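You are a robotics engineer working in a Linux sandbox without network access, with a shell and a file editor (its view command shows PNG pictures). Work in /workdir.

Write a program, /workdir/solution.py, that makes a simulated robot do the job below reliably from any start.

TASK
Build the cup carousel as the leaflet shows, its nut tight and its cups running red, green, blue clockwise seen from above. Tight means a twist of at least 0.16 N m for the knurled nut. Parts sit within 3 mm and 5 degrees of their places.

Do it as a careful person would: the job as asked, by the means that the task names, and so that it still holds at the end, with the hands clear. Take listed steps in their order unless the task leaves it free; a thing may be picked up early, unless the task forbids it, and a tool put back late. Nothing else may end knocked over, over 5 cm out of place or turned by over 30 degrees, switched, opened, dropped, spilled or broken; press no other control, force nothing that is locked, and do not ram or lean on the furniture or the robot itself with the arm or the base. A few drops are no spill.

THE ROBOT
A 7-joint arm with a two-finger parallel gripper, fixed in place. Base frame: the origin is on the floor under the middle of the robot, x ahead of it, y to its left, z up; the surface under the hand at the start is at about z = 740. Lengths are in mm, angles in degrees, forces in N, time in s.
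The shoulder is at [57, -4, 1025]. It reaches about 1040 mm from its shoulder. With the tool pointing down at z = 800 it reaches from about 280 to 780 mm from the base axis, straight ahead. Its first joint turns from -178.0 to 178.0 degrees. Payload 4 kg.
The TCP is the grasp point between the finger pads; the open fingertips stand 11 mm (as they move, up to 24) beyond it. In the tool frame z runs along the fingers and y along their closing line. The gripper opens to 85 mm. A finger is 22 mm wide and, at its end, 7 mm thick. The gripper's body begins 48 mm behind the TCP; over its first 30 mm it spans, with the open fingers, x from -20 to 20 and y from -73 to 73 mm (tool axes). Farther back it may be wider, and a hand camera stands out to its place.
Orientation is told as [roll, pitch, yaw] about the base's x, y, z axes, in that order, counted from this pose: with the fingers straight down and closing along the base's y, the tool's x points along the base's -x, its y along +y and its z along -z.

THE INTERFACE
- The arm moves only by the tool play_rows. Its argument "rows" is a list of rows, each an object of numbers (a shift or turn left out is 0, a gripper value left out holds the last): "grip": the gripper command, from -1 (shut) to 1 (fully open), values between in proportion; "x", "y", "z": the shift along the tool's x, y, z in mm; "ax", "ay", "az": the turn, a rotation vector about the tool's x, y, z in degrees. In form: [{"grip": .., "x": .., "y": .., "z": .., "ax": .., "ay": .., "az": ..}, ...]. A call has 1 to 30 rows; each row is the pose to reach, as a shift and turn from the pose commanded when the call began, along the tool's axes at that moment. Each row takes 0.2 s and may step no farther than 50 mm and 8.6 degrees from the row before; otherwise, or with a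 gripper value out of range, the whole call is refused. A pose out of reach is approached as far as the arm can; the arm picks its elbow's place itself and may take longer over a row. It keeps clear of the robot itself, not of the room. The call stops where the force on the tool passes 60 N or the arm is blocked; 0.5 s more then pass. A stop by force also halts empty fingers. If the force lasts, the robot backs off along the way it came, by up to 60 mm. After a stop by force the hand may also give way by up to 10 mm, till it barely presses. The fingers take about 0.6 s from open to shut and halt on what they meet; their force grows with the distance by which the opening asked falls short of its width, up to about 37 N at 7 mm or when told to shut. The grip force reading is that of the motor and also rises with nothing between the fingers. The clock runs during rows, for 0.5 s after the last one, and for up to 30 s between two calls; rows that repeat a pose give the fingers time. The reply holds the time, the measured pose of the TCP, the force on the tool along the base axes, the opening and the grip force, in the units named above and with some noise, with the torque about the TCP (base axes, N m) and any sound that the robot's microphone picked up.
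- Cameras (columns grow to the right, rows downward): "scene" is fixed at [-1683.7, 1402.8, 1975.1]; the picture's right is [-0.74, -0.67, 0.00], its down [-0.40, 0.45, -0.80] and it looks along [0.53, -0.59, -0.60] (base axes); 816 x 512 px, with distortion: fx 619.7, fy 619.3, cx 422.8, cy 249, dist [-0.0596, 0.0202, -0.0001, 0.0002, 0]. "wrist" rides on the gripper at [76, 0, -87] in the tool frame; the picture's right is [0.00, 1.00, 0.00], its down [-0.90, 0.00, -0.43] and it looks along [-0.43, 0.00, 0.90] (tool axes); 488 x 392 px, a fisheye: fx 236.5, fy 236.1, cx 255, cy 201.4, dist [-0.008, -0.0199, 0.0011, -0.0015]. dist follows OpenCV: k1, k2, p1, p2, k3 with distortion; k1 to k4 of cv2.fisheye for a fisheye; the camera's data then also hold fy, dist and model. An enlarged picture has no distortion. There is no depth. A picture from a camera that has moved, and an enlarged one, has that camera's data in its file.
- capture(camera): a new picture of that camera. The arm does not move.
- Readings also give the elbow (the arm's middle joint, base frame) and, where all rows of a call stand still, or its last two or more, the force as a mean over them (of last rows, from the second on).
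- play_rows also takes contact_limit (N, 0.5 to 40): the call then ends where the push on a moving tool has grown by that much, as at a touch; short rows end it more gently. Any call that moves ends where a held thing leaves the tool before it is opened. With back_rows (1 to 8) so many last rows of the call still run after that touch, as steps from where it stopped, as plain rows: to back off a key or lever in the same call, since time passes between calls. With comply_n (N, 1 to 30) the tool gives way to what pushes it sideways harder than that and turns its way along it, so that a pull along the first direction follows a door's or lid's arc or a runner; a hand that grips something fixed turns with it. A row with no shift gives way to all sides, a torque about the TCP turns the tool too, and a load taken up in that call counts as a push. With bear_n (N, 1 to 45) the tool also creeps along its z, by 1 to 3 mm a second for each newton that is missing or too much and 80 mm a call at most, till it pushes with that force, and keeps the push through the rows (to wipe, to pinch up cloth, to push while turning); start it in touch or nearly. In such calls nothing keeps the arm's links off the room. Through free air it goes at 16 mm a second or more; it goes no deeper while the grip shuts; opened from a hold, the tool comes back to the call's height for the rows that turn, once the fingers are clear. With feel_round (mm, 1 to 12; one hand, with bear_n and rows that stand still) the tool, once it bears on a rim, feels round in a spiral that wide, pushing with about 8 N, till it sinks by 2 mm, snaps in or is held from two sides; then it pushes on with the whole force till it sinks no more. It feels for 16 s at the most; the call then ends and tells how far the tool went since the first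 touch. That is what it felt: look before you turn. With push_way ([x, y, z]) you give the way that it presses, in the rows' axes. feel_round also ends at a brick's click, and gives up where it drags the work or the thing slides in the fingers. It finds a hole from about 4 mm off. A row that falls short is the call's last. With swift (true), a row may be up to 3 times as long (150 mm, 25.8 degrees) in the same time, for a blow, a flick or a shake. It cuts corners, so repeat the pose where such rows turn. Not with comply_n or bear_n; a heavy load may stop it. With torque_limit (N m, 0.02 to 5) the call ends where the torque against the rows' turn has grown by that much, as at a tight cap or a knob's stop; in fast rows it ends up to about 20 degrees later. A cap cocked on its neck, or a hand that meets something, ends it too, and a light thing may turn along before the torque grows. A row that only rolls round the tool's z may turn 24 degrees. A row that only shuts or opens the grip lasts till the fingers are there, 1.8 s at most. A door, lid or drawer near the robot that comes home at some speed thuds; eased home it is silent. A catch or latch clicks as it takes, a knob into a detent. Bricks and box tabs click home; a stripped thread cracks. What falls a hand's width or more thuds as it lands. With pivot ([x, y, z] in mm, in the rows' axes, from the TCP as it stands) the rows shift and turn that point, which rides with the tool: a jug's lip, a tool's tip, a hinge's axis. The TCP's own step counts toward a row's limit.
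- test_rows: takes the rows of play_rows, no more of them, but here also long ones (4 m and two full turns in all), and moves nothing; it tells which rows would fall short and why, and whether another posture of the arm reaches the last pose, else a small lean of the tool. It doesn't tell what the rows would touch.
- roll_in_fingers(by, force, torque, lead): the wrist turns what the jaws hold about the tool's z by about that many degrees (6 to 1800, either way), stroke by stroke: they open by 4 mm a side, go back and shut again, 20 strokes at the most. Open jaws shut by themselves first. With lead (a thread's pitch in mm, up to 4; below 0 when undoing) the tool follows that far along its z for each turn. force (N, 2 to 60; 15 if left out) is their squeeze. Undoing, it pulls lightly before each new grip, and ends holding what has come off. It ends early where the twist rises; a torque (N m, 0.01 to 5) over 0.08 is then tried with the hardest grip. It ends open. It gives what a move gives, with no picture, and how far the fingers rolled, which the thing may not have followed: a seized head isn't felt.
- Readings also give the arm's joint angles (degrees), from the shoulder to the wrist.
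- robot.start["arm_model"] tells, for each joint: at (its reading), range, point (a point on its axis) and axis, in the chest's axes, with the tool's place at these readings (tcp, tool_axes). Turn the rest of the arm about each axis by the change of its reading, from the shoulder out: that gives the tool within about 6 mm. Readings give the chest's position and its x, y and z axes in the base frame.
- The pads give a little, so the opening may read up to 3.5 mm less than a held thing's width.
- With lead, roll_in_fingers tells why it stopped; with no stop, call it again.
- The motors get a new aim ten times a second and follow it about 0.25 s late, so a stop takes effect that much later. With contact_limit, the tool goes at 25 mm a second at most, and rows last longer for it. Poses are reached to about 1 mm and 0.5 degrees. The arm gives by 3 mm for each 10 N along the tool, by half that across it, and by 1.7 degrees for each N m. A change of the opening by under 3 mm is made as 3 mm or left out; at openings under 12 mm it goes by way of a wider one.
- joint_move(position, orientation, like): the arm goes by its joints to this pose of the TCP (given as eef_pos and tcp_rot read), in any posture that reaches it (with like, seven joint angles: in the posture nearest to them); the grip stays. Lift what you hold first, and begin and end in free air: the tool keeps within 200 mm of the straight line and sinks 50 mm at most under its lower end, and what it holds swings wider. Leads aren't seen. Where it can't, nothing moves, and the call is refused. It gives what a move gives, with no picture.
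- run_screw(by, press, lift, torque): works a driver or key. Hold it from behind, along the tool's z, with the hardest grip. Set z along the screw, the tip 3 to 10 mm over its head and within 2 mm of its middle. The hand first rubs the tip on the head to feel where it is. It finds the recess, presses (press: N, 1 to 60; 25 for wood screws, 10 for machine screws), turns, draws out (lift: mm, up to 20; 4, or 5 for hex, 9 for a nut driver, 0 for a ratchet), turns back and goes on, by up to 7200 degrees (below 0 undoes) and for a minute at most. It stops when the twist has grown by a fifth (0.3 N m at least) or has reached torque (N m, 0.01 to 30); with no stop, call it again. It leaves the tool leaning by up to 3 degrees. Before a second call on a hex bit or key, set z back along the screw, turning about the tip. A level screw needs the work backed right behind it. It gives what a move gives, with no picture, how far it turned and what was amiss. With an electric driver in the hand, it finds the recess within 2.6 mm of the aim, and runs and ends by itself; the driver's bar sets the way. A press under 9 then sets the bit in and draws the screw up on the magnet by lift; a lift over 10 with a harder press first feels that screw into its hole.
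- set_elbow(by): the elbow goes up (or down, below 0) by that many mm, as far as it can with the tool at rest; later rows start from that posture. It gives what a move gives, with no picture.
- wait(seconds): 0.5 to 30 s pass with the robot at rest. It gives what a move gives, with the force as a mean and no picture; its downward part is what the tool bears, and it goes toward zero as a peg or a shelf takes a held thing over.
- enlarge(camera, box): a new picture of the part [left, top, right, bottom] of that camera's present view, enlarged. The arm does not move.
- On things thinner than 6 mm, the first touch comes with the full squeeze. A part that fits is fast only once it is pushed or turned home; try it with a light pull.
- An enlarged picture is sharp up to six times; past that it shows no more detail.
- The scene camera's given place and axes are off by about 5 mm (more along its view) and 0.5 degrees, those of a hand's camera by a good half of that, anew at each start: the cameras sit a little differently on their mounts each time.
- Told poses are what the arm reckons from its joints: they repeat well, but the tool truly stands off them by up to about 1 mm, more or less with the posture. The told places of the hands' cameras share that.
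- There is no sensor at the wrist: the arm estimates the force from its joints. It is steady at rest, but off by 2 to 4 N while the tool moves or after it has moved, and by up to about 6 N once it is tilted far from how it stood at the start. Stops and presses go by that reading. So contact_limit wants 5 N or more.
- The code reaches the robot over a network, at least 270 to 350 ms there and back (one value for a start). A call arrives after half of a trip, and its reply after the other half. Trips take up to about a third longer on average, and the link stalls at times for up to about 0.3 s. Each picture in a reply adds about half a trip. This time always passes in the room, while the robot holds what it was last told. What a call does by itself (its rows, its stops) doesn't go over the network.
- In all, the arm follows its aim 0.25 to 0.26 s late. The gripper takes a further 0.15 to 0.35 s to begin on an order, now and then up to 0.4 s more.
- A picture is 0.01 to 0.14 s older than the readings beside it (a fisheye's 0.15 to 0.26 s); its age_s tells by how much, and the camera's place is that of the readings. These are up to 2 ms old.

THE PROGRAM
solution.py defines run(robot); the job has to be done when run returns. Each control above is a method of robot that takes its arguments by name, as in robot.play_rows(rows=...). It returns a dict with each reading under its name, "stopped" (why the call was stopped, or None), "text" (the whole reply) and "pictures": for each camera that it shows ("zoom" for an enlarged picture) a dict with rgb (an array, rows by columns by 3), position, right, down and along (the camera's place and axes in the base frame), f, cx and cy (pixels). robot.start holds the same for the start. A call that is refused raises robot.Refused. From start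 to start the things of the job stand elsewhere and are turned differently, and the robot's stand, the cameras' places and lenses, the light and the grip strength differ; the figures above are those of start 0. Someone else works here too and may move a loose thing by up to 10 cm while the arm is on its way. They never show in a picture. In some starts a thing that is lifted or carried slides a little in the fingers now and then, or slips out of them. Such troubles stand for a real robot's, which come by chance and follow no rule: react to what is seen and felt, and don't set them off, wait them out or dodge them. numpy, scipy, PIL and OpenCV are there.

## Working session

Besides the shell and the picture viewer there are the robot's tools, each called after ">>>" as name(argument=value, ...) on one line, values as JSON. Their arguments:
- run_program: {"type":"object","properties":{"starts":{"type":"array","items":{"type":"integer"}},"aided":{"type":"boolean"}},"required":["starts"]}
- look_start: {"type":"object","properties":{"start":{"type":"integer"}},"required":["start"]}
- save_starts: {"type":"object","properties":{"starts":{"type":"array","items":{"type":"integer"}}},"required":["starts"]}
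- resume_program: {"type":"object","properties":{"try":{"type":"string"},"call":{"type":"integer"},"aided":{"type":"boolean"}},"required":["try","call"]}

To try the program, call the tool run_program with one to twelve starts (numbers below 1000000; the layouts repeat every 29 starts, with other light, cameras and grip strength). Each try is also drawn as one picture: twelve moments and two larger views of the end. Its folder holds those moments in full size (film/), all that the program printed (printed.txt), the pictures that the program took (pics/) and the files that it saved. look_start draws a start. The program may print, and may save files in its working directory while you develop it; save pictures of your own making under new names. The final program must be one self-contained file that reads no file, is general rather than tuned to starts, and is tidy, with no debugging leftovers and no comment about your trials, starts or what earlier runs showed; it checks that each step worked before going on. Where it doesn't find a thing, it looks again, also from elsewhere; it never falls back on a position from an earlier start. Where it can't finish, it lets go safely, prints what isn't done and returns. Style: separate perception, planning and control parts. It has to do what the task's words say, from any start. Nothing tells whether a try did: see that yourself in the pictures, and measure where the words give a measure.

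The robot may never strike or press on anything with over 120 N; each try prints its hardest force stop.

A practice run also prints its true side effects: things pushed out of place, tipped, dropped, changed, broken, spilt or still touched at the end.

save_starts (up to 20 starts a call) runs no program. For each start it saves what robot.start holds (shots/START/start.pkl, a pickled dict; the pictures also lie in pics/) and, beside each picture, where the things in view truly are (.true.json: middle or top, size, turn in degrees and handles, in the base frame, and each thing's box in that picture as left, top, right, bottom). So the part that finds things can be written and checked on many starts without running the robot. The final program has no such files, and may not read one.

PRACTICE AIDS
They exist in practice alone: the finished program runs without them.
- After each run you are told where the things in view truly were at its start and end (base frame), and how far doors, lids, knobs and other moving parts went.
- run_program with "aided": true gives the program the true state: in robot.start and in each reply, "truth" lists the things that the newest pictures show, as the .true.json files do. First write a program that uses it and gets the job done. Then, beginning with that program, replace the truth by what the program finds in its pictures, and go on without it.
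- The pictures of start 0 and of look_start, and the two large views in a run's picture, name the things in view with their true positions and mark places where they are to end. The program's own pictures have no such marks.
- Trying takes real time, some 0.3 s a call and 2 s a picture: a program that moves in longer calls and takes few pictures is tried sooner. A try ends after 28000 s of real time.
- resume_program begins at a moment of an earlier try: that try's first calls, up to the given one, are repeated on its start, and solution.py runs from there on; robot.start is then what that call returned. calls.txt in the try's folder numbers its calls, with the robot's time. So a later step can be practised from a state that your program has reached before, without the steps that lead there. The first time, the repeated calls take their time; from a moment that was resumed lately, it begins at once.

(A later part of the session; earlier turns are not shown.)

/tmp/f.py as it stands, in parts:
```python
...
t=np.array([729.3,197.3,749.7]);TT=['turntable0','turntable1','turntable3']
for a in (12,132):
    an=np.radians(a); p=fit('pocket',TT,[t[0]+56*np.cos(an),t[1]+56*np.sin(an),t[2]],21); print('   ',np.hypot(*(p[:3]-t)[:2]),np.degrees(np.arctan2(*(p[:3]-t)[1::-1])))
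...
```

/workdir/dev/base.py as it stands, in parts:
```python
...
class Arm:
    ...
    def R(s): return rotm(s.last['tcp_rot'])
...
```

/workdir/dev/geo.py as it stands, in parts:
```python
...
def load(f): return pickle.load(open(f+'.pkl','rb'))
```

View /tmp/a.png

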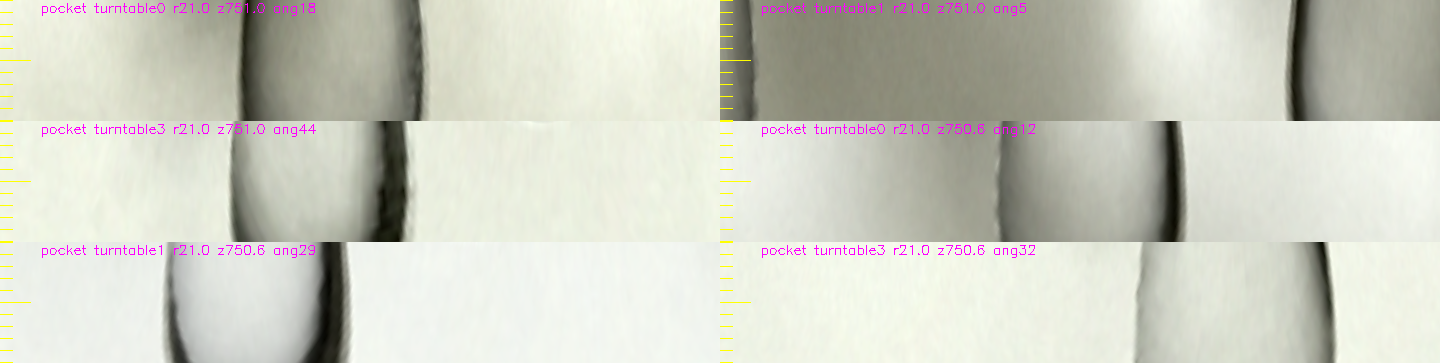

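```bash
cd /workdir; sed -i 's/for a in (12,132)/for a in (42,162)/; /^c=fit/d; /^fit(.cup/d' /tmp/f.py; python3 /tmp/f.py
```

```text
pocket [771.82 236.29 748.25  20.44] med 0.24 in 186 / 360
    57.69451578457738 42.52145313774757
pocket [677.32 213.79 751.37  21.22] med 0.236 in 188 / 360
    54.53595058471522 162.4011081478879
```

View /tmp/a.png

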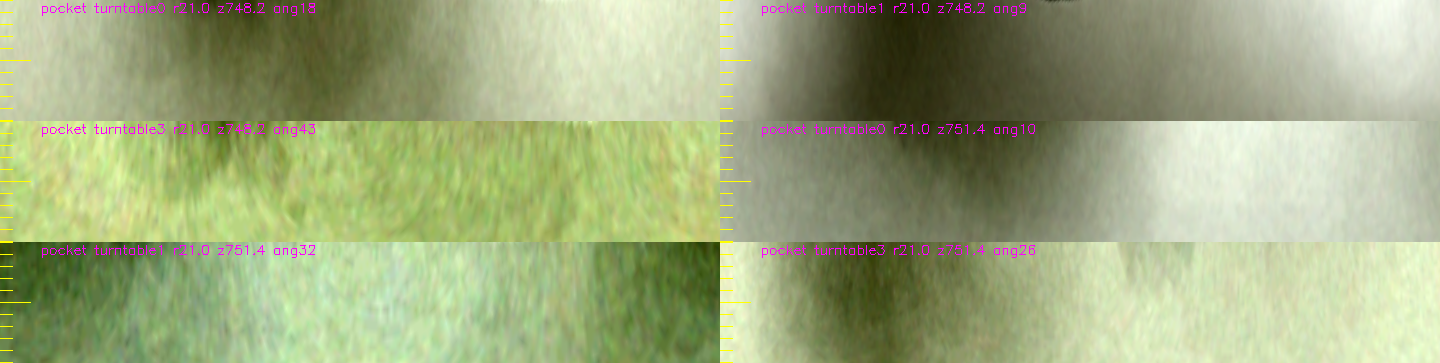

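```bash
cd /workdir; sed -i 's/for a in (42,162)/for a in (102,222)/' /tmp/f.py; python3 /tmp/f.py
```

```text
pocket [717.16 251.94 747.98  20.55] med 0.086 in 311 / 360
    55.970871143671104 102.52672474942479
pocket [688.22 159.66 747.79  20.57] med 0.089 in 308 / 360
    55.714821386085944 -137.4982342462714
```

View /tmp/a.png

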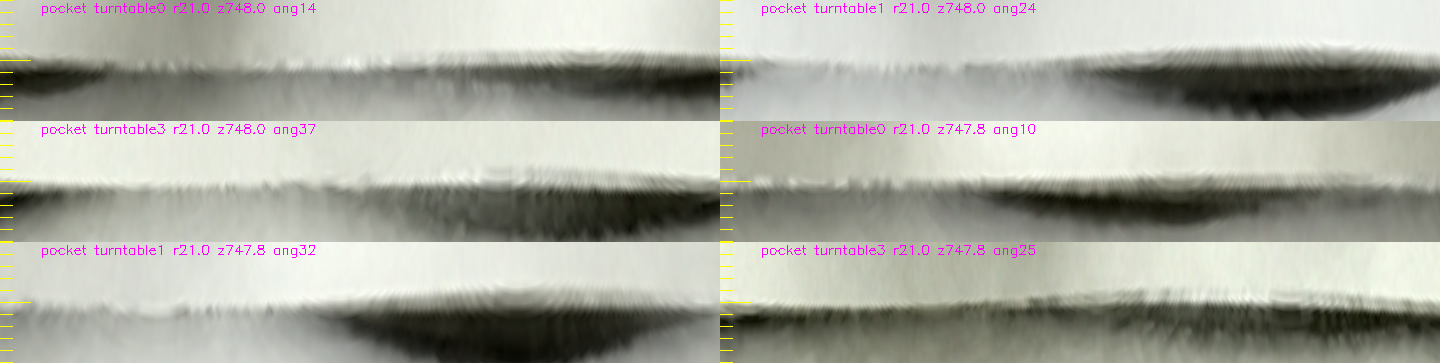

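```bash
cd /workdir; mkdir -p src; cat > src/1_model.py <<'E'
"""Builds the cup carousel: cage, six balls, turntable, knurled nut, three cups.

The file has five parts: models of the things and the hand, perception, planning,
control, and the job that ties them together. Lengths are in mm, angles in degrees.
"""
from dataclasses import dataclass, replace

import cv2
import numpy as np
from scipy.ndimage import gaussian_filter1d
from scipy.optimize import least_squares
from scipy.spatial.transform import Rotation

# ======================================================================================
# Models
# ======================================================================================

TABLE_Z = 740.0
UP = np.array([0.0, 0.0, 1.0])


class Trouble(Exception):
    """A step went wrong in a way that another attempt may mend."""


class Dropped(Trouble):
    """The held thing has left the fingers."""


class GiveUp(Exception):
    """The job cannot be finished."""


def turn(vector):
    """Rotation matrix of a rotation vector in degrees."""
    return Rotation.from_rotvec(vector, degrees=True).as_matrix()


def turn_vector(matrix):
    return Rotation.from_matrix(matrix).as_rotvec(degrees=True)


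def turn_onto(a, b):
    """The smallest rotation that takes the unit vector a to b."""
    axis = np.cross(a, b)
    size = np.linalg.norm(axis)
    return turn(axis / max(size, 1e-12) * np.degrees(np.arctan2(size, a @ b)))


def level(angle):
    """Level unit vector(s) at an angle from the x axis."""
    angle = np.radians(angle)
    return np.stack([np.cos(angle), np.sin(angle), np.zeros_like(angle)], -1)


def bearing(vector):
    return float(np.degrees(np.arctan2(vector[1], vector[0])))


def wrap(angle, period=360.0):
    return (angle + period / 2) % period - period / 2


def apart(a, b):
    """Level distance between points."""
    return np.linalg.norm(np.asarray(a)[..., :2] - np.asarray(b)[..., :2], axis=-1)


class Pose:
    """A rigid placement: position p and rotation matrix R."""

    def __init__(self, p, R=None):
        self.p = np.array(p, float)
        self.R = np.eye(3) if R is None else R

    def __matmul__(self, other):
        return Pose(self.apply(other.p), self.R @ other.R)

    def inverse(self):
        return Pose(-self.R.T @ self.p, self.R.T)

    def apply(self, points):
        return np.asarray(points) @ self.R.T + self.p

    def shifted(self, by):
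        return Pose(self.p + by, self.R)

    def nudged(self, change):
        """Shifted by change[:3] and turned on the spot by change[3:], in outer axes."""
        return Pose(self.p + change[:3], turn(change[3:]) @ self.R)

    @property
    def axis(self):
        return self.R[:, 2]

    @property
    def lean(self):
        """Angle between the z axis and straight up."""
        return float(np.degrees(np.arccos(np.clip(self.axis[2], -1, 1))))


@dataclass(frozen=True)
class Ring:
    """A circular edge in a part's own frame, whose origin is the middle of its underside."""
    radius: float
    z: float
    x: float = 0.0
    y: float = 0.0


@dataclass(frozen=True)
class Part:
    name: str
    cue: str            # the way it stands out from the table, see View.cue
    radius: float
    near_edge: float    # height of its outline on the side that faces the camera
    far_edge: float     # and on the side that faces away
    solids: tuple       # (radius, height) of the cylinders that enclose it
    rings: tuple        # edges about its axis
    grip_width: float
    grip_low: float     # the fingertips go no lower than this
    sockets: tuple = ()  # holes or pockets, counter-clockwise

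    @property
    def height(self):
        return max(height for _, height in self.solids)


def socket_circle(count, pitch_radius, radius, z):
    middles = pitch_radius * level(np.arange(count) * 360 / count)
    return tuple(Ring(radius, z, x, y) for x, y, _ in middles)


RACE, BASE_RIM = Ring(55.6, 16.3), Ring(71.75, 13.7)
BASE = Part("base", "dark", 72, 0, 14, ((72, 17), (9, 70)), (RACE, BASE_RIM), 16, 30)
CAGE = Part("ball cage", "yellow", 58.7, 0, 5.3, ((59, 5.5), (15, 15.5)),
            (Ring(58.55, 5.3), Ring(14.5, 15.3), Ring(9.13, 15.1)), 30, 7.0,
            socket_circle(6, 41.7, 10.55, 4.8))
TURNTABLE = Part("turntable", "light", 84, 9, 9, ((84, 9), (17, 23.5)),
                 (Ring(83.8, 8.9), Ring(16.92, 22.7), Ring(8.23, 22.6)), 34, 10.8,
                 socket_circle(3, 55.9, 20.55, 8.0))
NUT = Part("nut", "dark", 14.7, 0, 16, ((15, 16),),
           (Ring(14.5, 15.9), Ring(5.15, 15.9), Ring(4.33, 15.0)), 29.5, 4.0)
CUPS = tuple(Part(colour + " cup", colour, 20, 0, 44, ((20, 45),),
                  (Ring(19.86, 44.3), Ring(16.84, 44.3)), 40, 22.0)
             for colour in ("red", "green", "blue"))
BALL = Part("ball", "grey", 10, 10, 10, ((10, 20),), (Ring(10, 0),), 20, 6.0)
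REST = Part("ball rest", "wood", 77, 0, 14, ((77, 31),), (), 0, 0)

# Heights above the table in the finished carousel, and of a ball on its rest.
CAGE_SEAT, BALL_SEAT, TURNTABLE_SEAT, CUP_SEAT, NUT_SEAT, STUD_TOP = 18.0, 16.3, 36.3, 40.3, 60.5, 70.0
BALL_ON_REST = 11.0
THREAD_PITCH = 1.25

FULLY_OPEN = 85.0
FINGER_HALF_WIDTH = 11.0
FINGERS_DOWN = np.diag([-1.0, 1.0, -1.0])


def tip_reach(gap):
    """How far the fingertips stand beyond the TCP; they swing on a parallel linkage."""
    sine = gap / 114.0 - 0.098
    return 57.0 * np.sqrt(1 - sine ** 2) - 32.7


def hand_points(gap):
    """Points on the outside of the hand, in the tool frame."""
    tip, half = tip_reach(gap), gap / 2
    slabs = [(tip, 11, half, half + 7), (tip - 18, 11, half, half + 9),
             (tip - 36, 14, half, half + 20), (tip - 50, 20, 0, half + 30),
             (-45, 20, 0, 73), (-80, 38, 0, 66), (-115, 40, 0, 40), (-160, 47, 0, 47)]
    points = [(x, side * y, z) for z, depth, inner, outer in slabs
              for x in np.linspace(-depth, depth, 5) for side in (-1, 1)
              for y in np.linspace(inner, outer, 2 + int((outer - inner) / 14))]
    points += [(x, y, z) for x in (55, 78, 100) for y in (-25, 0, 25) for z in (-68, -105)]
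    return np.array(points, float)
E
cat > src/2_perception.py <<'E'


# ======================================================================================
# Perception
# ======================================================================================

CUE_CONTRAST = {"dark": 0.22, "light": 0.08, "yellow": 0.10, "red": 0.12, "green": 0.08,
                "blue": 0.10, "grey": 0.04}


def camera_pose(picture):
    u, _, vt = np.linalg.svd(np.c_[picture["right"], picture["down"], picture["along"]])
    return Pose(picture["position"], u @ vt)


class WristCamera:
    """The lens, the camera's told place on the hand, and what has been learnt about it."""

    def __init__(self, picture, tool):
        self.lens = picture
        self.on_tool = tool.inverse() @ camera_pose(picture)
        self.correction = np.zeros(6)
        self.white = np.ones(3, np.float32)

    def box_around(self, tool, points):
        """The box in the fisheye picture that holds these points."""
        q = (tool @ self.on_tool).inverse().apply(points)
        off_axis = np.hypot(q[:, 0], q[:, 1]) + 1e-9
        angle = np.minimum(np.arctan2(off_axis, q[:, 2]), np.radians(55))
        angle = angle * (1 + sum(k * angle ** (2 * i + 2) for i, k in enumerate(self.lens["dist"])))
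        pixels = q[:, :2] * (self.lens["f"] * angle / off_axis)[:, None]
        pixels += self.lens["cx"], self.lens["cy"]
        size = np.array(self.lens["rgb"].shape[1::-1])
        low = np.clip(pixels.min(0) - 2, 0, size - 40)
        high = np.clip(pixels.max(0) + 2, low + 40, size)
        return [int(v) for v in (*low, *high)]


class View:
    """An enlarged (and so undistorted) wrist picture with its geometry."""

    def __init__(self, picture, camera, gap):
        self.picture, self.camera, self.gap = picture, camera, gap
        self.rgb = cv2.GaussianBlur(picture["rgb"].astype(np.float32), (0, 0), 0.6)
        self.told = camera_pose(picture)
        self.tool = self.told @ camera.on_tool.inverse()
        self.covers = []
        self.correct(camera.correction)
        slope = np.linalg.norm(self.rgb[1:-1, 2:] - self.rgb[1:-1, :-2], axis=2) / 2
        self.grain = max(0.3, float(np.median(slope)))

    def correct(self, correction):
        self.eye = self.told @ Pose(correction[:3], turn(correction[3:]))
        return self

    def project(self, points):
        q = (points - self.eye.p) @ self.eye.R
        middle = self.picture["cx"], self.picture["cy"]
        return q[..., :2] * (self.picture["f"] / np.maximum(q[..., 2:], 1.0)) + middle

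    def mm_per_pixel(self, points):
        return (points - self.eye.p) @ self.eye.axis / self.picture["f"]

    def read(self, image, pixels):
        flat = pixels.reshape(-1, 2).astype(np.float32)
        flat = np.pad(flat, ((0, -len(flat) % 1024), (0, 0))).reshape(-1, 1024, 2)
        values = cv2.remap(image, flat, None, cv2.INTER_LINEAR, borderMode=cv2.BORDER_REPLICATE)
        values = values.reshape(-1, *image.shape[2:])[:pixels.size // 2]
        return values.reshape(*pixels.shape[:-1], *image.shape[2:])

    def sample(self, image, points):
        return self.read(image, self.project(points))

    def cover(self, pose, radius):
        """Notes a disc that hides what lies behind it."""
        self.covers.append((pose, radius))

    def sees(self, points):
        """Which points are in the picture and hidden by neither the hand nor a cover."""
        pixels = self.project(points)
        seen = ((pixels > 2) & (pixels < np.array(self.rgb.shape[1::-1]) - 3)).all(-1)
        into_tool = self.tool.inverse()
        eye = into_tool.apply(self.eye.p)
        ray = into_tool.apply(points) - eye
        for x in (13.0, -13.0):
            share = (x - eye[0]) / np.minimum(ray[..., 0], -1e-6)
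            y, z = eye[1] + share * ray[..., 1], eye[2] + share * ray[..., 2]
            finger = (z < tip_reach(self.gap) + 3) & (np.abs(y) > self.gap / 2 - 2)
            seen &= ~((share < 1) & (finger | (z < -18)))
        for pose, radius in self.covers:
            ray = points - self.eye.p
            share = (pose.p - self.eye.p) @ pose.axis / (ray @ pose.axis)
            crossing = self.eye.p + share[..., None] * ray
            seen &= (share > 1) | (np.linalg.norm(crossing - pose.p, axis=-1) > radius)
        return seen

    def cue(self, name):
        """A picture in which things of this look are bright and the table is not."""
        r, g, b = np.moveaxis(self.rgb / self.camera.white, -1, 0)
        total = r + g + b + 30
        cues = {"light": lambda: np.log(total), "dark": lambda: -np.log(total),
                "red": lambda: (r - g - 2 * np.abs(g - b)) / total,
                "green": lambda: (g - np.maximum(r, b)) / total,
                "blue": lambda: (b - np.maximum(r, g)) / total,
                "yellow": lambda: (np.minimum(r, g) - b) / total,
                "wood": lambda: np.minimum(r - g, g - b) / total,
                "grey": lambda: (np.minimum(np.minimum(r, g), b) - np.maximum(np.maximum(r, g), b)) / total}
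        return cues[name]().astype(np.float32)


def level_grid(middle, half, step):
    ticks = np.arange(-half, half + step / 2, step)
    x, y = np.meshgrid(ticks, ticks)
    return np.stack([x, y, np.zeros_like(x)], -1) + middle


def outline_scores(view, cue, part, feet, margin):
    """For an upright part at each of these places: how much of its outline shows, 0 to 1."""
    out = level(np.arange(0.0, 360, 10))
    rim = feet[:, None] + part.radius * out
    faces_camera = ((view.eye.p - rim) * out).sum(-1) > 0
    rim[..., 2] += np.where(faces_camera, part.near_edge, part.far_edge)
    step = view.sample(cue, rim - margin * out) - view.sample(cue, rim + margin * out)
    seen = view.sees(rim + margin * out)
    votes = np.clip(step / CUE_CONTRAST[part.cue], -0.5, 1) * seen
    return votes.sum(1) / np.maximum(seen.sum(1), 0.6 * len(out))


def has_colour_of(view, part, foot):
    """Tells parts of like outline apart by the colour of their top."""
    points = foot + 0.87 * part.radius * level(np.arange(0.0, 360, 15)) + part.far_edge * UP
    if part.cue in ("dark", "light"):
        return np.median(view.sample(view.cue("grey"), points)) > -0.11
    return np.median(view.sample(view.cue(part.cue), points)) > CUE_CONTRAST[part.cue] * 1.2


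def search(view, part, middle, half, least=0.55):
    """Places near `middle`, at its height, where the part may stand: [(score, foot)], best first."""
    cue, step = view.cue(part.cue), np.clip(part.radius / 12, 2.0, 4.5)
    feet = level_grid(middle, half, step).reshape(-1, 3)
    out = level(np.arange(0.0, 360, 60))
    tops = feet + part.far_edge * UP
    inner = view.sample(cue, tops[:, None] + 0.87 * part.radius * out)
    outer = view.sample(cue, tops[:, None] + (1.15 * part.radius + 4) * out)
    likely = (inner - outer > 0.4 * CUE_CONTRAST[part.cue]).sum(1) >= 3
    feet = feet[likely & view.sees(tops + 0.6 * part.radius * view.tool.R[:, 0])]
    found = []
    scores = outline_scores(view, cue, part, feet, step) if len(feet) else np.zeros(0)
    while len(feet) and scores.max() > least - 0.1 and len(found) < 12:
        best = feet[scores.argmax()]
        near = level_grid(best, 1.5 * step, step / 4).reshape(-1, 3)
        margin = max(1.2, 1.3 * view.mm_per_pixel(best))
        fine = outline_scores(view, cue, part, near, margin) + outline_scores(view, cue, part, near, step)
        foot = near[fine > fine.max() - 0.03].mean(0)
        if fine.max() / 2 > least and has_colour_of(view, part, foot):
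            found.append((fine.max() / 2, foot))
        keep = apart(feet, best) > part.radius
        feet, scores = feet[keep], scores[keep]
    return sorted(found, key=lambda item: -item[0])


def search_rest(view, middle, half):
    """Places where a wooden board of the ball rest's size lies: [(score, foot)]."""
    grid = level_grid(middle + REST.far_edge * UP, half, 2.0)
    wood = (view.sample(view.cue("wood"), grid) > 0.05) & view.sees(grid)
    wood &= view.sample(view.cue("yellow"), grid) < 0.2
    wood = cv2.morphologyEx(wood.astype(np.uint8), cv2.MORPH_OPEN, np.ones((3, 3)))
    found = []
    for contour in cv2.findContours(wood, cv2.RETR_EXTERNAL, cv2.CHAIN_APPROX_SIMPLE)[0]:
        (u, v), sides, _ = cv2.minAreaRect(contour)
        short, long = 2 * min(sides), 2 * max(sides)
        if 75 < short < 108 and 115 < long < 152:
            fill = 4 * cv2.contourArea(cv2.convexHull(contour)) / (short * long)
            if fill > 0.85:
                score = fill - abs(long - 130) / 200
                found.append((score, grid[0, 0] + [2 * u, 2 * v, -REST.far_edge]))
    return sorted(found, key=lambda item: -item[0])


def ring_points(rings):
    """Points on the rings and the rings' directions there."""
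    points, tangents = [], []
    for ring in rings:
        angles = np.linspace(0, 360, int(np.clip(2.5 * ring.radius, 36, 120)), endpoint=False)
        points.append(ring.radius * level(angles) + [ring.x, ring.y, ring.z])
        tangents.append(level(angles + 90))
    return np.vstack(points), np.vstack(tangents)


class EdgeMatch:
    """The picture's edges that lie within `width` of a model's rings."""

    def __init__(self, view, rings, pose, width):
        points, tangents = ring_points(rings)
        seen = view.sees(pose.apply(points))
        self.share_seen = seen.mean()
        self.view, self.points = view, points[seen]
        world = pose.apply(self.points)
        pixels = view.project(world)
        along = view.project(world + 0.1 * tangents[seen] @ pose.R.T) - pixels
        self.normals = along[:, ::-1] * [1, -1] / np.linalg.norm(along, axis=1)[:, None]
        self.scale = view.mm_per_pixel(world)
        self.pixels, self.strong = pixels, np.zeros(len(pixels), bool)
        if len(pixels):
            self.pixels, self.strong = self._nearest_edges(pixels, width / np.median(self.scale))

    def _nearest_edges(self, pixels, width):
        reach = max(width, 2.0)
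        offsets = np.arange(-np.ceil(reach) - 2, np.ceil(reach) + 2.1, 0.5)
        profile = self.view.read(self.view.rgb, pixels[:, None] + offsets[:, None] * self.normals[:, None])
        slope = 2 * np.linalg.norm(gaussian_filter1d(profile, 1.2, axis=1, order=1, mode="nearest"), axis=2)
        before, here, after = slope[:, :-2], slope[:, 1:-1], slope[:, 2:]
        offsets = offsets[1:-1]
        peak = (here > before) & (here >= after) & (np.abs(offsets) <= reach)
        merit = peak * np.sqrt(here) * np.exp(-0.8 * (offsets / reach) ** 2)
        at = np.arange(len(pixels)), merit.argmax(1)
        bend = np.minimum(before[at] - 2 * here[at] + after[at], -1e-6)
        shift = offsets[at[1]] + 0.25 * np.clip((before[at] - after[at]) / bend, -1, 1)
        return pixels + shift[:, None] * self.normals, peak[at] & (here[at] > 2.2 * self.view.grain)

    def misfit(self, pose):
        """Distance of each strong edge from the model at this pose, in mm."""
        miss = ((self.view.project(pose.apply(self.points)) - self.pixels) * self.normals).sum(1)
        return (miss * self.scale)[self.strong]

    def quality(self, pose):
        """Share of the model's visible edges that the picture bears out."""
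        if self.share_seen < 0.15:
            return 0.0
        tolerance = max(0.35, 0.8 * np.median(self.scale))
        return float((np.abs(self.misfit(pose)) < tolerance).sum() / len(self.points))


SLIDING = np.array([1, 1, 0, 0, 0, 0], bool)
SLIDING_TURNING = np.array([1, 1, 0, 0, 0, 1], bool)
FLOATING = np.array([1, 1, 1, 1, 1, 0], bool)


def fit(view, rings, guess, freedom=SLIDING, widths=(2.0, 1.2, 0.7)):
    """Moves the model until its rings lie on the picture's edges: (pose, quality)."""
    change = np.zeros(6)

    def residuals(free, match):
        change[freedom] = free
        return np.r_[match.misfit(guess.nudged(change)), 0.04 * free]

    for width in widths:
        match = EdgeMatch(view, rings, guess.nudged(change), width)
        if match.strong.sum() < 10:
            return guess, 0.0
        change[freedom] = least_squares(residuals, change[freedom], args=(match,), loss="cauchy",
                                        f_scale=0.2 * width, max_nfev=15).x
    pose = guess.nudged(change)
    return pose, match.quality(pose)


def socket_turn(view, part, pose):
    """The pose turned about its axis so that the model's sockets lie on those in the picture."""
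    points, tangents = ring_points(part.sockets)
    across = 1.2 * np.cross(tangents, UP)
    options = [pose @ Pose(np.zeros(3), turn(angle * UP))
               for angle in np.arange(0, 360 / len(part.sockets), 1.0)]

    def contrast(option):
        step = (view.sample(view.rgb, option.apply(points + across))
                - view.sample(view.rgb, option.apply(points - across)))
        seen = view.sees(option.apply(points))
        return (np.sqrt(np.linalg.norm(step, axis=1)) * seen).sum() / max(seen.sum(), 20)

    return max(options, key=contrast)


def calibrate(views, feet):
    """The camera's mounting error that makes all these views of the base agree, and its foot."""
    state = np.r_[views[0].camera.correction, np.mean(feet, 0)[:2]]
    matches = [EdgeMatch(view, (RACE,), Pose(foot), 1.5) for view, foot in zip(views, feet)]

    def residuals(state):
        pose = Pose([*state[6:], TABLE_Z])
        for view in views:
            view.correct(state[:6])
        return np.concatenate([match.misfit(pose) for match in matches] + [0.02 * state[:6]])

    state = least_squares(residuals, state, loss="soft_l1").x
    result = least_squares(residuals, state, loss="cauchy", f_scale=0.3)
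    return result.x[:6], np.r_[result.x[6:], TABLE_Z], float(np.percentile(np.abs(result.fun), 85))


def table_colour(view, base_foot):
    points = base_foot + np.vstack([r * level(np.arange(0.0, 360, 4)) for r in (95, 105, 115)])
    colour = np.median(view.sample(view.rgb, points[view.sees(points)]), axis=0)
    return colour / colour.mean()


class TableMap:
    """Where the table has been seen: the smooth region that reaches up to the base."""
    STEP, HALF = 3.0, 750.0

    def __init__(self, views, base_foot):
        self.grid = level_grid(base_foot, self.HALF, self.STEP)
        self.known = np.abs(apart(self.grid, base_foot) - 100) < 12
        regions = [self._smooth_regions(view) for view in views]
        for _ in range(3):
            found = np.zeros_like(self.known)
            for labels in regions:
                overlap = np.bincount(labels[self.known], minlength=labels.max() + 1)
                overlap[0] = 0
                if overlap.max() > 150:
                    found |= labels == overlap.argmax()
            self.known = found

    def _smooth_regions(self, view):
        image = np.log(cv2.GaussianBlur(view.sample(view.rgb, self.grid), (0, 0), 0.7) + 10)
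        slope = np.hypot(*np.gradient(image, axis=(0, 1))).max(-1)
        smooth = ((slope < 0.022) & view.sees(self.grid)).astype(np.uint8)
        smooth = cv2.morphologyEx(smooth, cv2.MORPH_OPEN, np.ones((4, 4)))
        return cv2.connectedComponents(smooth, connectivity=4)[1]

    def add(self, foot, radius):
        self.known |= apart(self.grid, foot) < radius

    def covers(self, points):
        cells = np.rint((points[..., :2] - self.grid[0, 0, :2]) / self.STEP).astype(int)
        cells = np.clip(cells, 0, len(self.grid) - 1)
        return self.known[cells[..., 1], cells[..., 0]]

    def surrounds(self, foot, radius):
        """Whether there is table round this place; there is none round a printed picture."""
        out = level(np.arange(0.0, 360, 10))
        hits = [self.covers(foot + (radius + extra) * out) for extra in (12, 22, 32)]
        return np.any(hits, axis=0).mean() > 0.45


def best_place(views, part, middle, half, table=None):
    """Where the part stands according to these views, or None."""
    found = [item for view in views
             for item in (search_rest(view, middle, half) if part is REST else search(view, part, middle, half))
             if table is None or table.surrounds(item[1], part.radius)]
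    if not found:
        return None

    def support(item):
        return item[0] + 0.1 * sum(apart(item[1], other) < 10 for _, other in found)

    return max(found, key=support)[1]
E
cat > /tmp/t.py <<'E'
import glob,pickle,json,time
exec(open('src/1_model.py').read()+open('src/2_perception.py').read())
ims=[]
for d in sorted(glob.glob('runs/00[89]_*')):
    n=int(d.split('start')[1]); s=pickle.load(open(f'shots/{n}/start.pkl','rb'))
    tool=Pose(s['eef_pos'],Rotation.from_euler('xyz',s['tcp_rot'],degrees=True).as_matrix()@FINGERS_DOWN)
    cam=WristCamera(s['pictures']['wrist'],tool)
    views=[View(pickle.load(open(d+'/e%d.pkl'%k,'rb')),cam,85) for k in range(4)]
    T=json.load(open(d+'/truth.json')); t0=time.time()
    def mid(v): return np.r_[(v.eye.p+230*level(bearing(v.eye.p-[60,0,0])))[:2],740]
    def cands(part): return [(sc,f,v) for v in views for sc,f in (search_rest(v,mid(v),450) if part is REST else search(v,part,mid(v),450))]
    c=cands(BASE); sc,b,v=max(c,key=lambda x:x[0]); cam.white=table_colour(v,b); tm=TableMap(views,b)
    out=[]
    for part,nm in [(BASE,'carousel base'),(CAGE,'ball cage'),(TURNTABLE,'turntable'),(NUT,'knurled nut'),(REST,'ball rest')]+[(c,'sorting cup') for c in CUPS]:
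        tr=np.array([t['centre'] for t in T if t['name']==nm] or [np.mean([t['centre'] for t in T if t['name']=='bearing ball'],0)])
        c=cands(part); good=[(round(sc,2),int(apart(tr,f).min())) for sc,f,v in c if apart(tr,f).min()<15 and tm.surrounds(f,part.radius)]
        bad=[(round(sc,2),tm.surrounds(f,part.radius)) for sc,f,v in c if apart(tr,f).min()>=15]
        out.append('%s %s%s%s'%(part.name[:4],'%.2f/%d'%max(good) if good else 'MISSING',' x%.2f'%max(bad)[0] if bad else '',' BAD%.2f'%max(s for s,o in bad if o) if any(o for s,o in bad) else ''))
    print(n,' | '.join(out),'%.1fs'%(time.time()-t0))
    im=np.zeros(tm.grid.shape,np.float32);w=np.zeros(tm.known.shape)+1e-6
    for v in views: m=v.sees(tm.grid); im+=v.sample(v.rgb,tm.grid)*m[...,None]; w+=m
    im/=w[...,None]; im[tm.known,1]+=50; ims.append(cv2.resize(np.clip(im,0,255).astype(np.uint8)[::-1,:,::-1],(380,380),interpolation=cv2.INTER_AREA))
ims+= [ims[0]*0]*2
cv2.imwrite('/tmp/a.png',np.vstack([np.hstack(ims[i:i+5]) for i in range(0,15,5)]))
E
python3 /tmp/t.py
```

```text
2 base 1.00/4 | ball 1.00/4 | turn 0.97/5 | nut 1.00/7 x1.00 BAD0.68 | ball 0.97/4 | red  1.00/5 | gree 0.69/3 | blue 0.85/3 5.1s
8 base 1.00/4 x0.61 | ball 1.00/4 | turn 1.00/3 | nut 1.00/4 x1.00 BAD0.59 | ball 0.98/6 | red  0.82/2 | gree 0.69/2 | blue 0.94/5 4.8s
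10 base 1.00/4 x0.56 BAD0.56 | ball 1.00/2 | turn 1.00/4 x0.69 | nut 1.00/3 x1.00 BAD0.59 | ball 0.98/2 | red  0.78/4 | gree 0.79/4 | blue 0.81/4 x0.57 4.7s
11 base 1.00/5 | ball 1.00/1 | turn 1.00/8 x0.67 | nut 1.00/6 x1.00 BAD0.66 | ball 0.96/1 | red  0.89/5 | gree 0.78/3 | blue 0.81/3 x0.60 5.0s
12 base 1.00/3 | ball 1.00/2 | turn 1.00/3 x0.76 BAD0.57 | nut 1.00/3 x1.00 BAD0.59 | ball 0.98/0 | red  0.76/2 | gree 0.75/4 | blue 0.75/2 4.9s
15 base 1.00/6 | ball 1.00/7 | turn 1.00/8 x0.67 | nut 1.00/4 x1.00 | ball 0.98/4 | red  0.80/2 | gree 0.81/3 | blue 0.70/7 x0.59 4.6s
19 base 1.00/4 | ball 1.00/4 | turn 1.00/5 x0.74 | nut 1.00/5 x1.00 BAD0.60 | ball 0.97/4 | red  0.74/1 | gree 0.85/1 | blue 0.82/1 4.5s
21 base 1.00/7 | ball 1.00/7 | turn 1.00/6 x0.66 | nut 1.00/5 x1.00 BAD0.61 | ball 0.97/5 | red  1.00/4 | gree 0.93/7 x0.67 | blue 0.88/3 4.7s
25 base 1.00/3 | ball 1.00/3 | turn 1.00/3 x0.70 | nut 1.00/1 x1.00 BAD0.70 | ball 0.98/0 | red  0.76/3 | gree 0.65/2 | blue 0.93/5 4.7s
27 base 1.00/2 | ball 1.00/1 | turn 1.00/4 x0.63 | nut 1.00/3 x1.00 | ball 0.98/3 | red  0.80/1 | gree 0.71/1 | blue 0.79/6 x0.55 5.0s
3 base 1.00/4 x0.58 BAD0.58 | ball 1.00/4 | turn 1.00/5 x0.71 | nut 1.00/2 x1.00 BAD0.59 | ball 0.99/1 | red  0.74/2 | gree 0.96/3 | blue 0.81/3 4.5s
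4 base 1.00/3 | ball 1.00/0 | turn 1.00/1 x0.73 BAD0.57 | nut 1.00/2 x1.00 BAD0.61 | ball 0.98/2 | red  0.78/2 | gree 0.93/2 | blue 0.99/3 4.6s
7 base 1.00/4 | ball 1.00/4 | turn 1.00/6 x0.66 | nut 1.00/3 x1.00 BAD0.58 | ball 0.97/4 | red  0.90/3 | gree 0.89/2 | blue 0.74/5 5.0s
```

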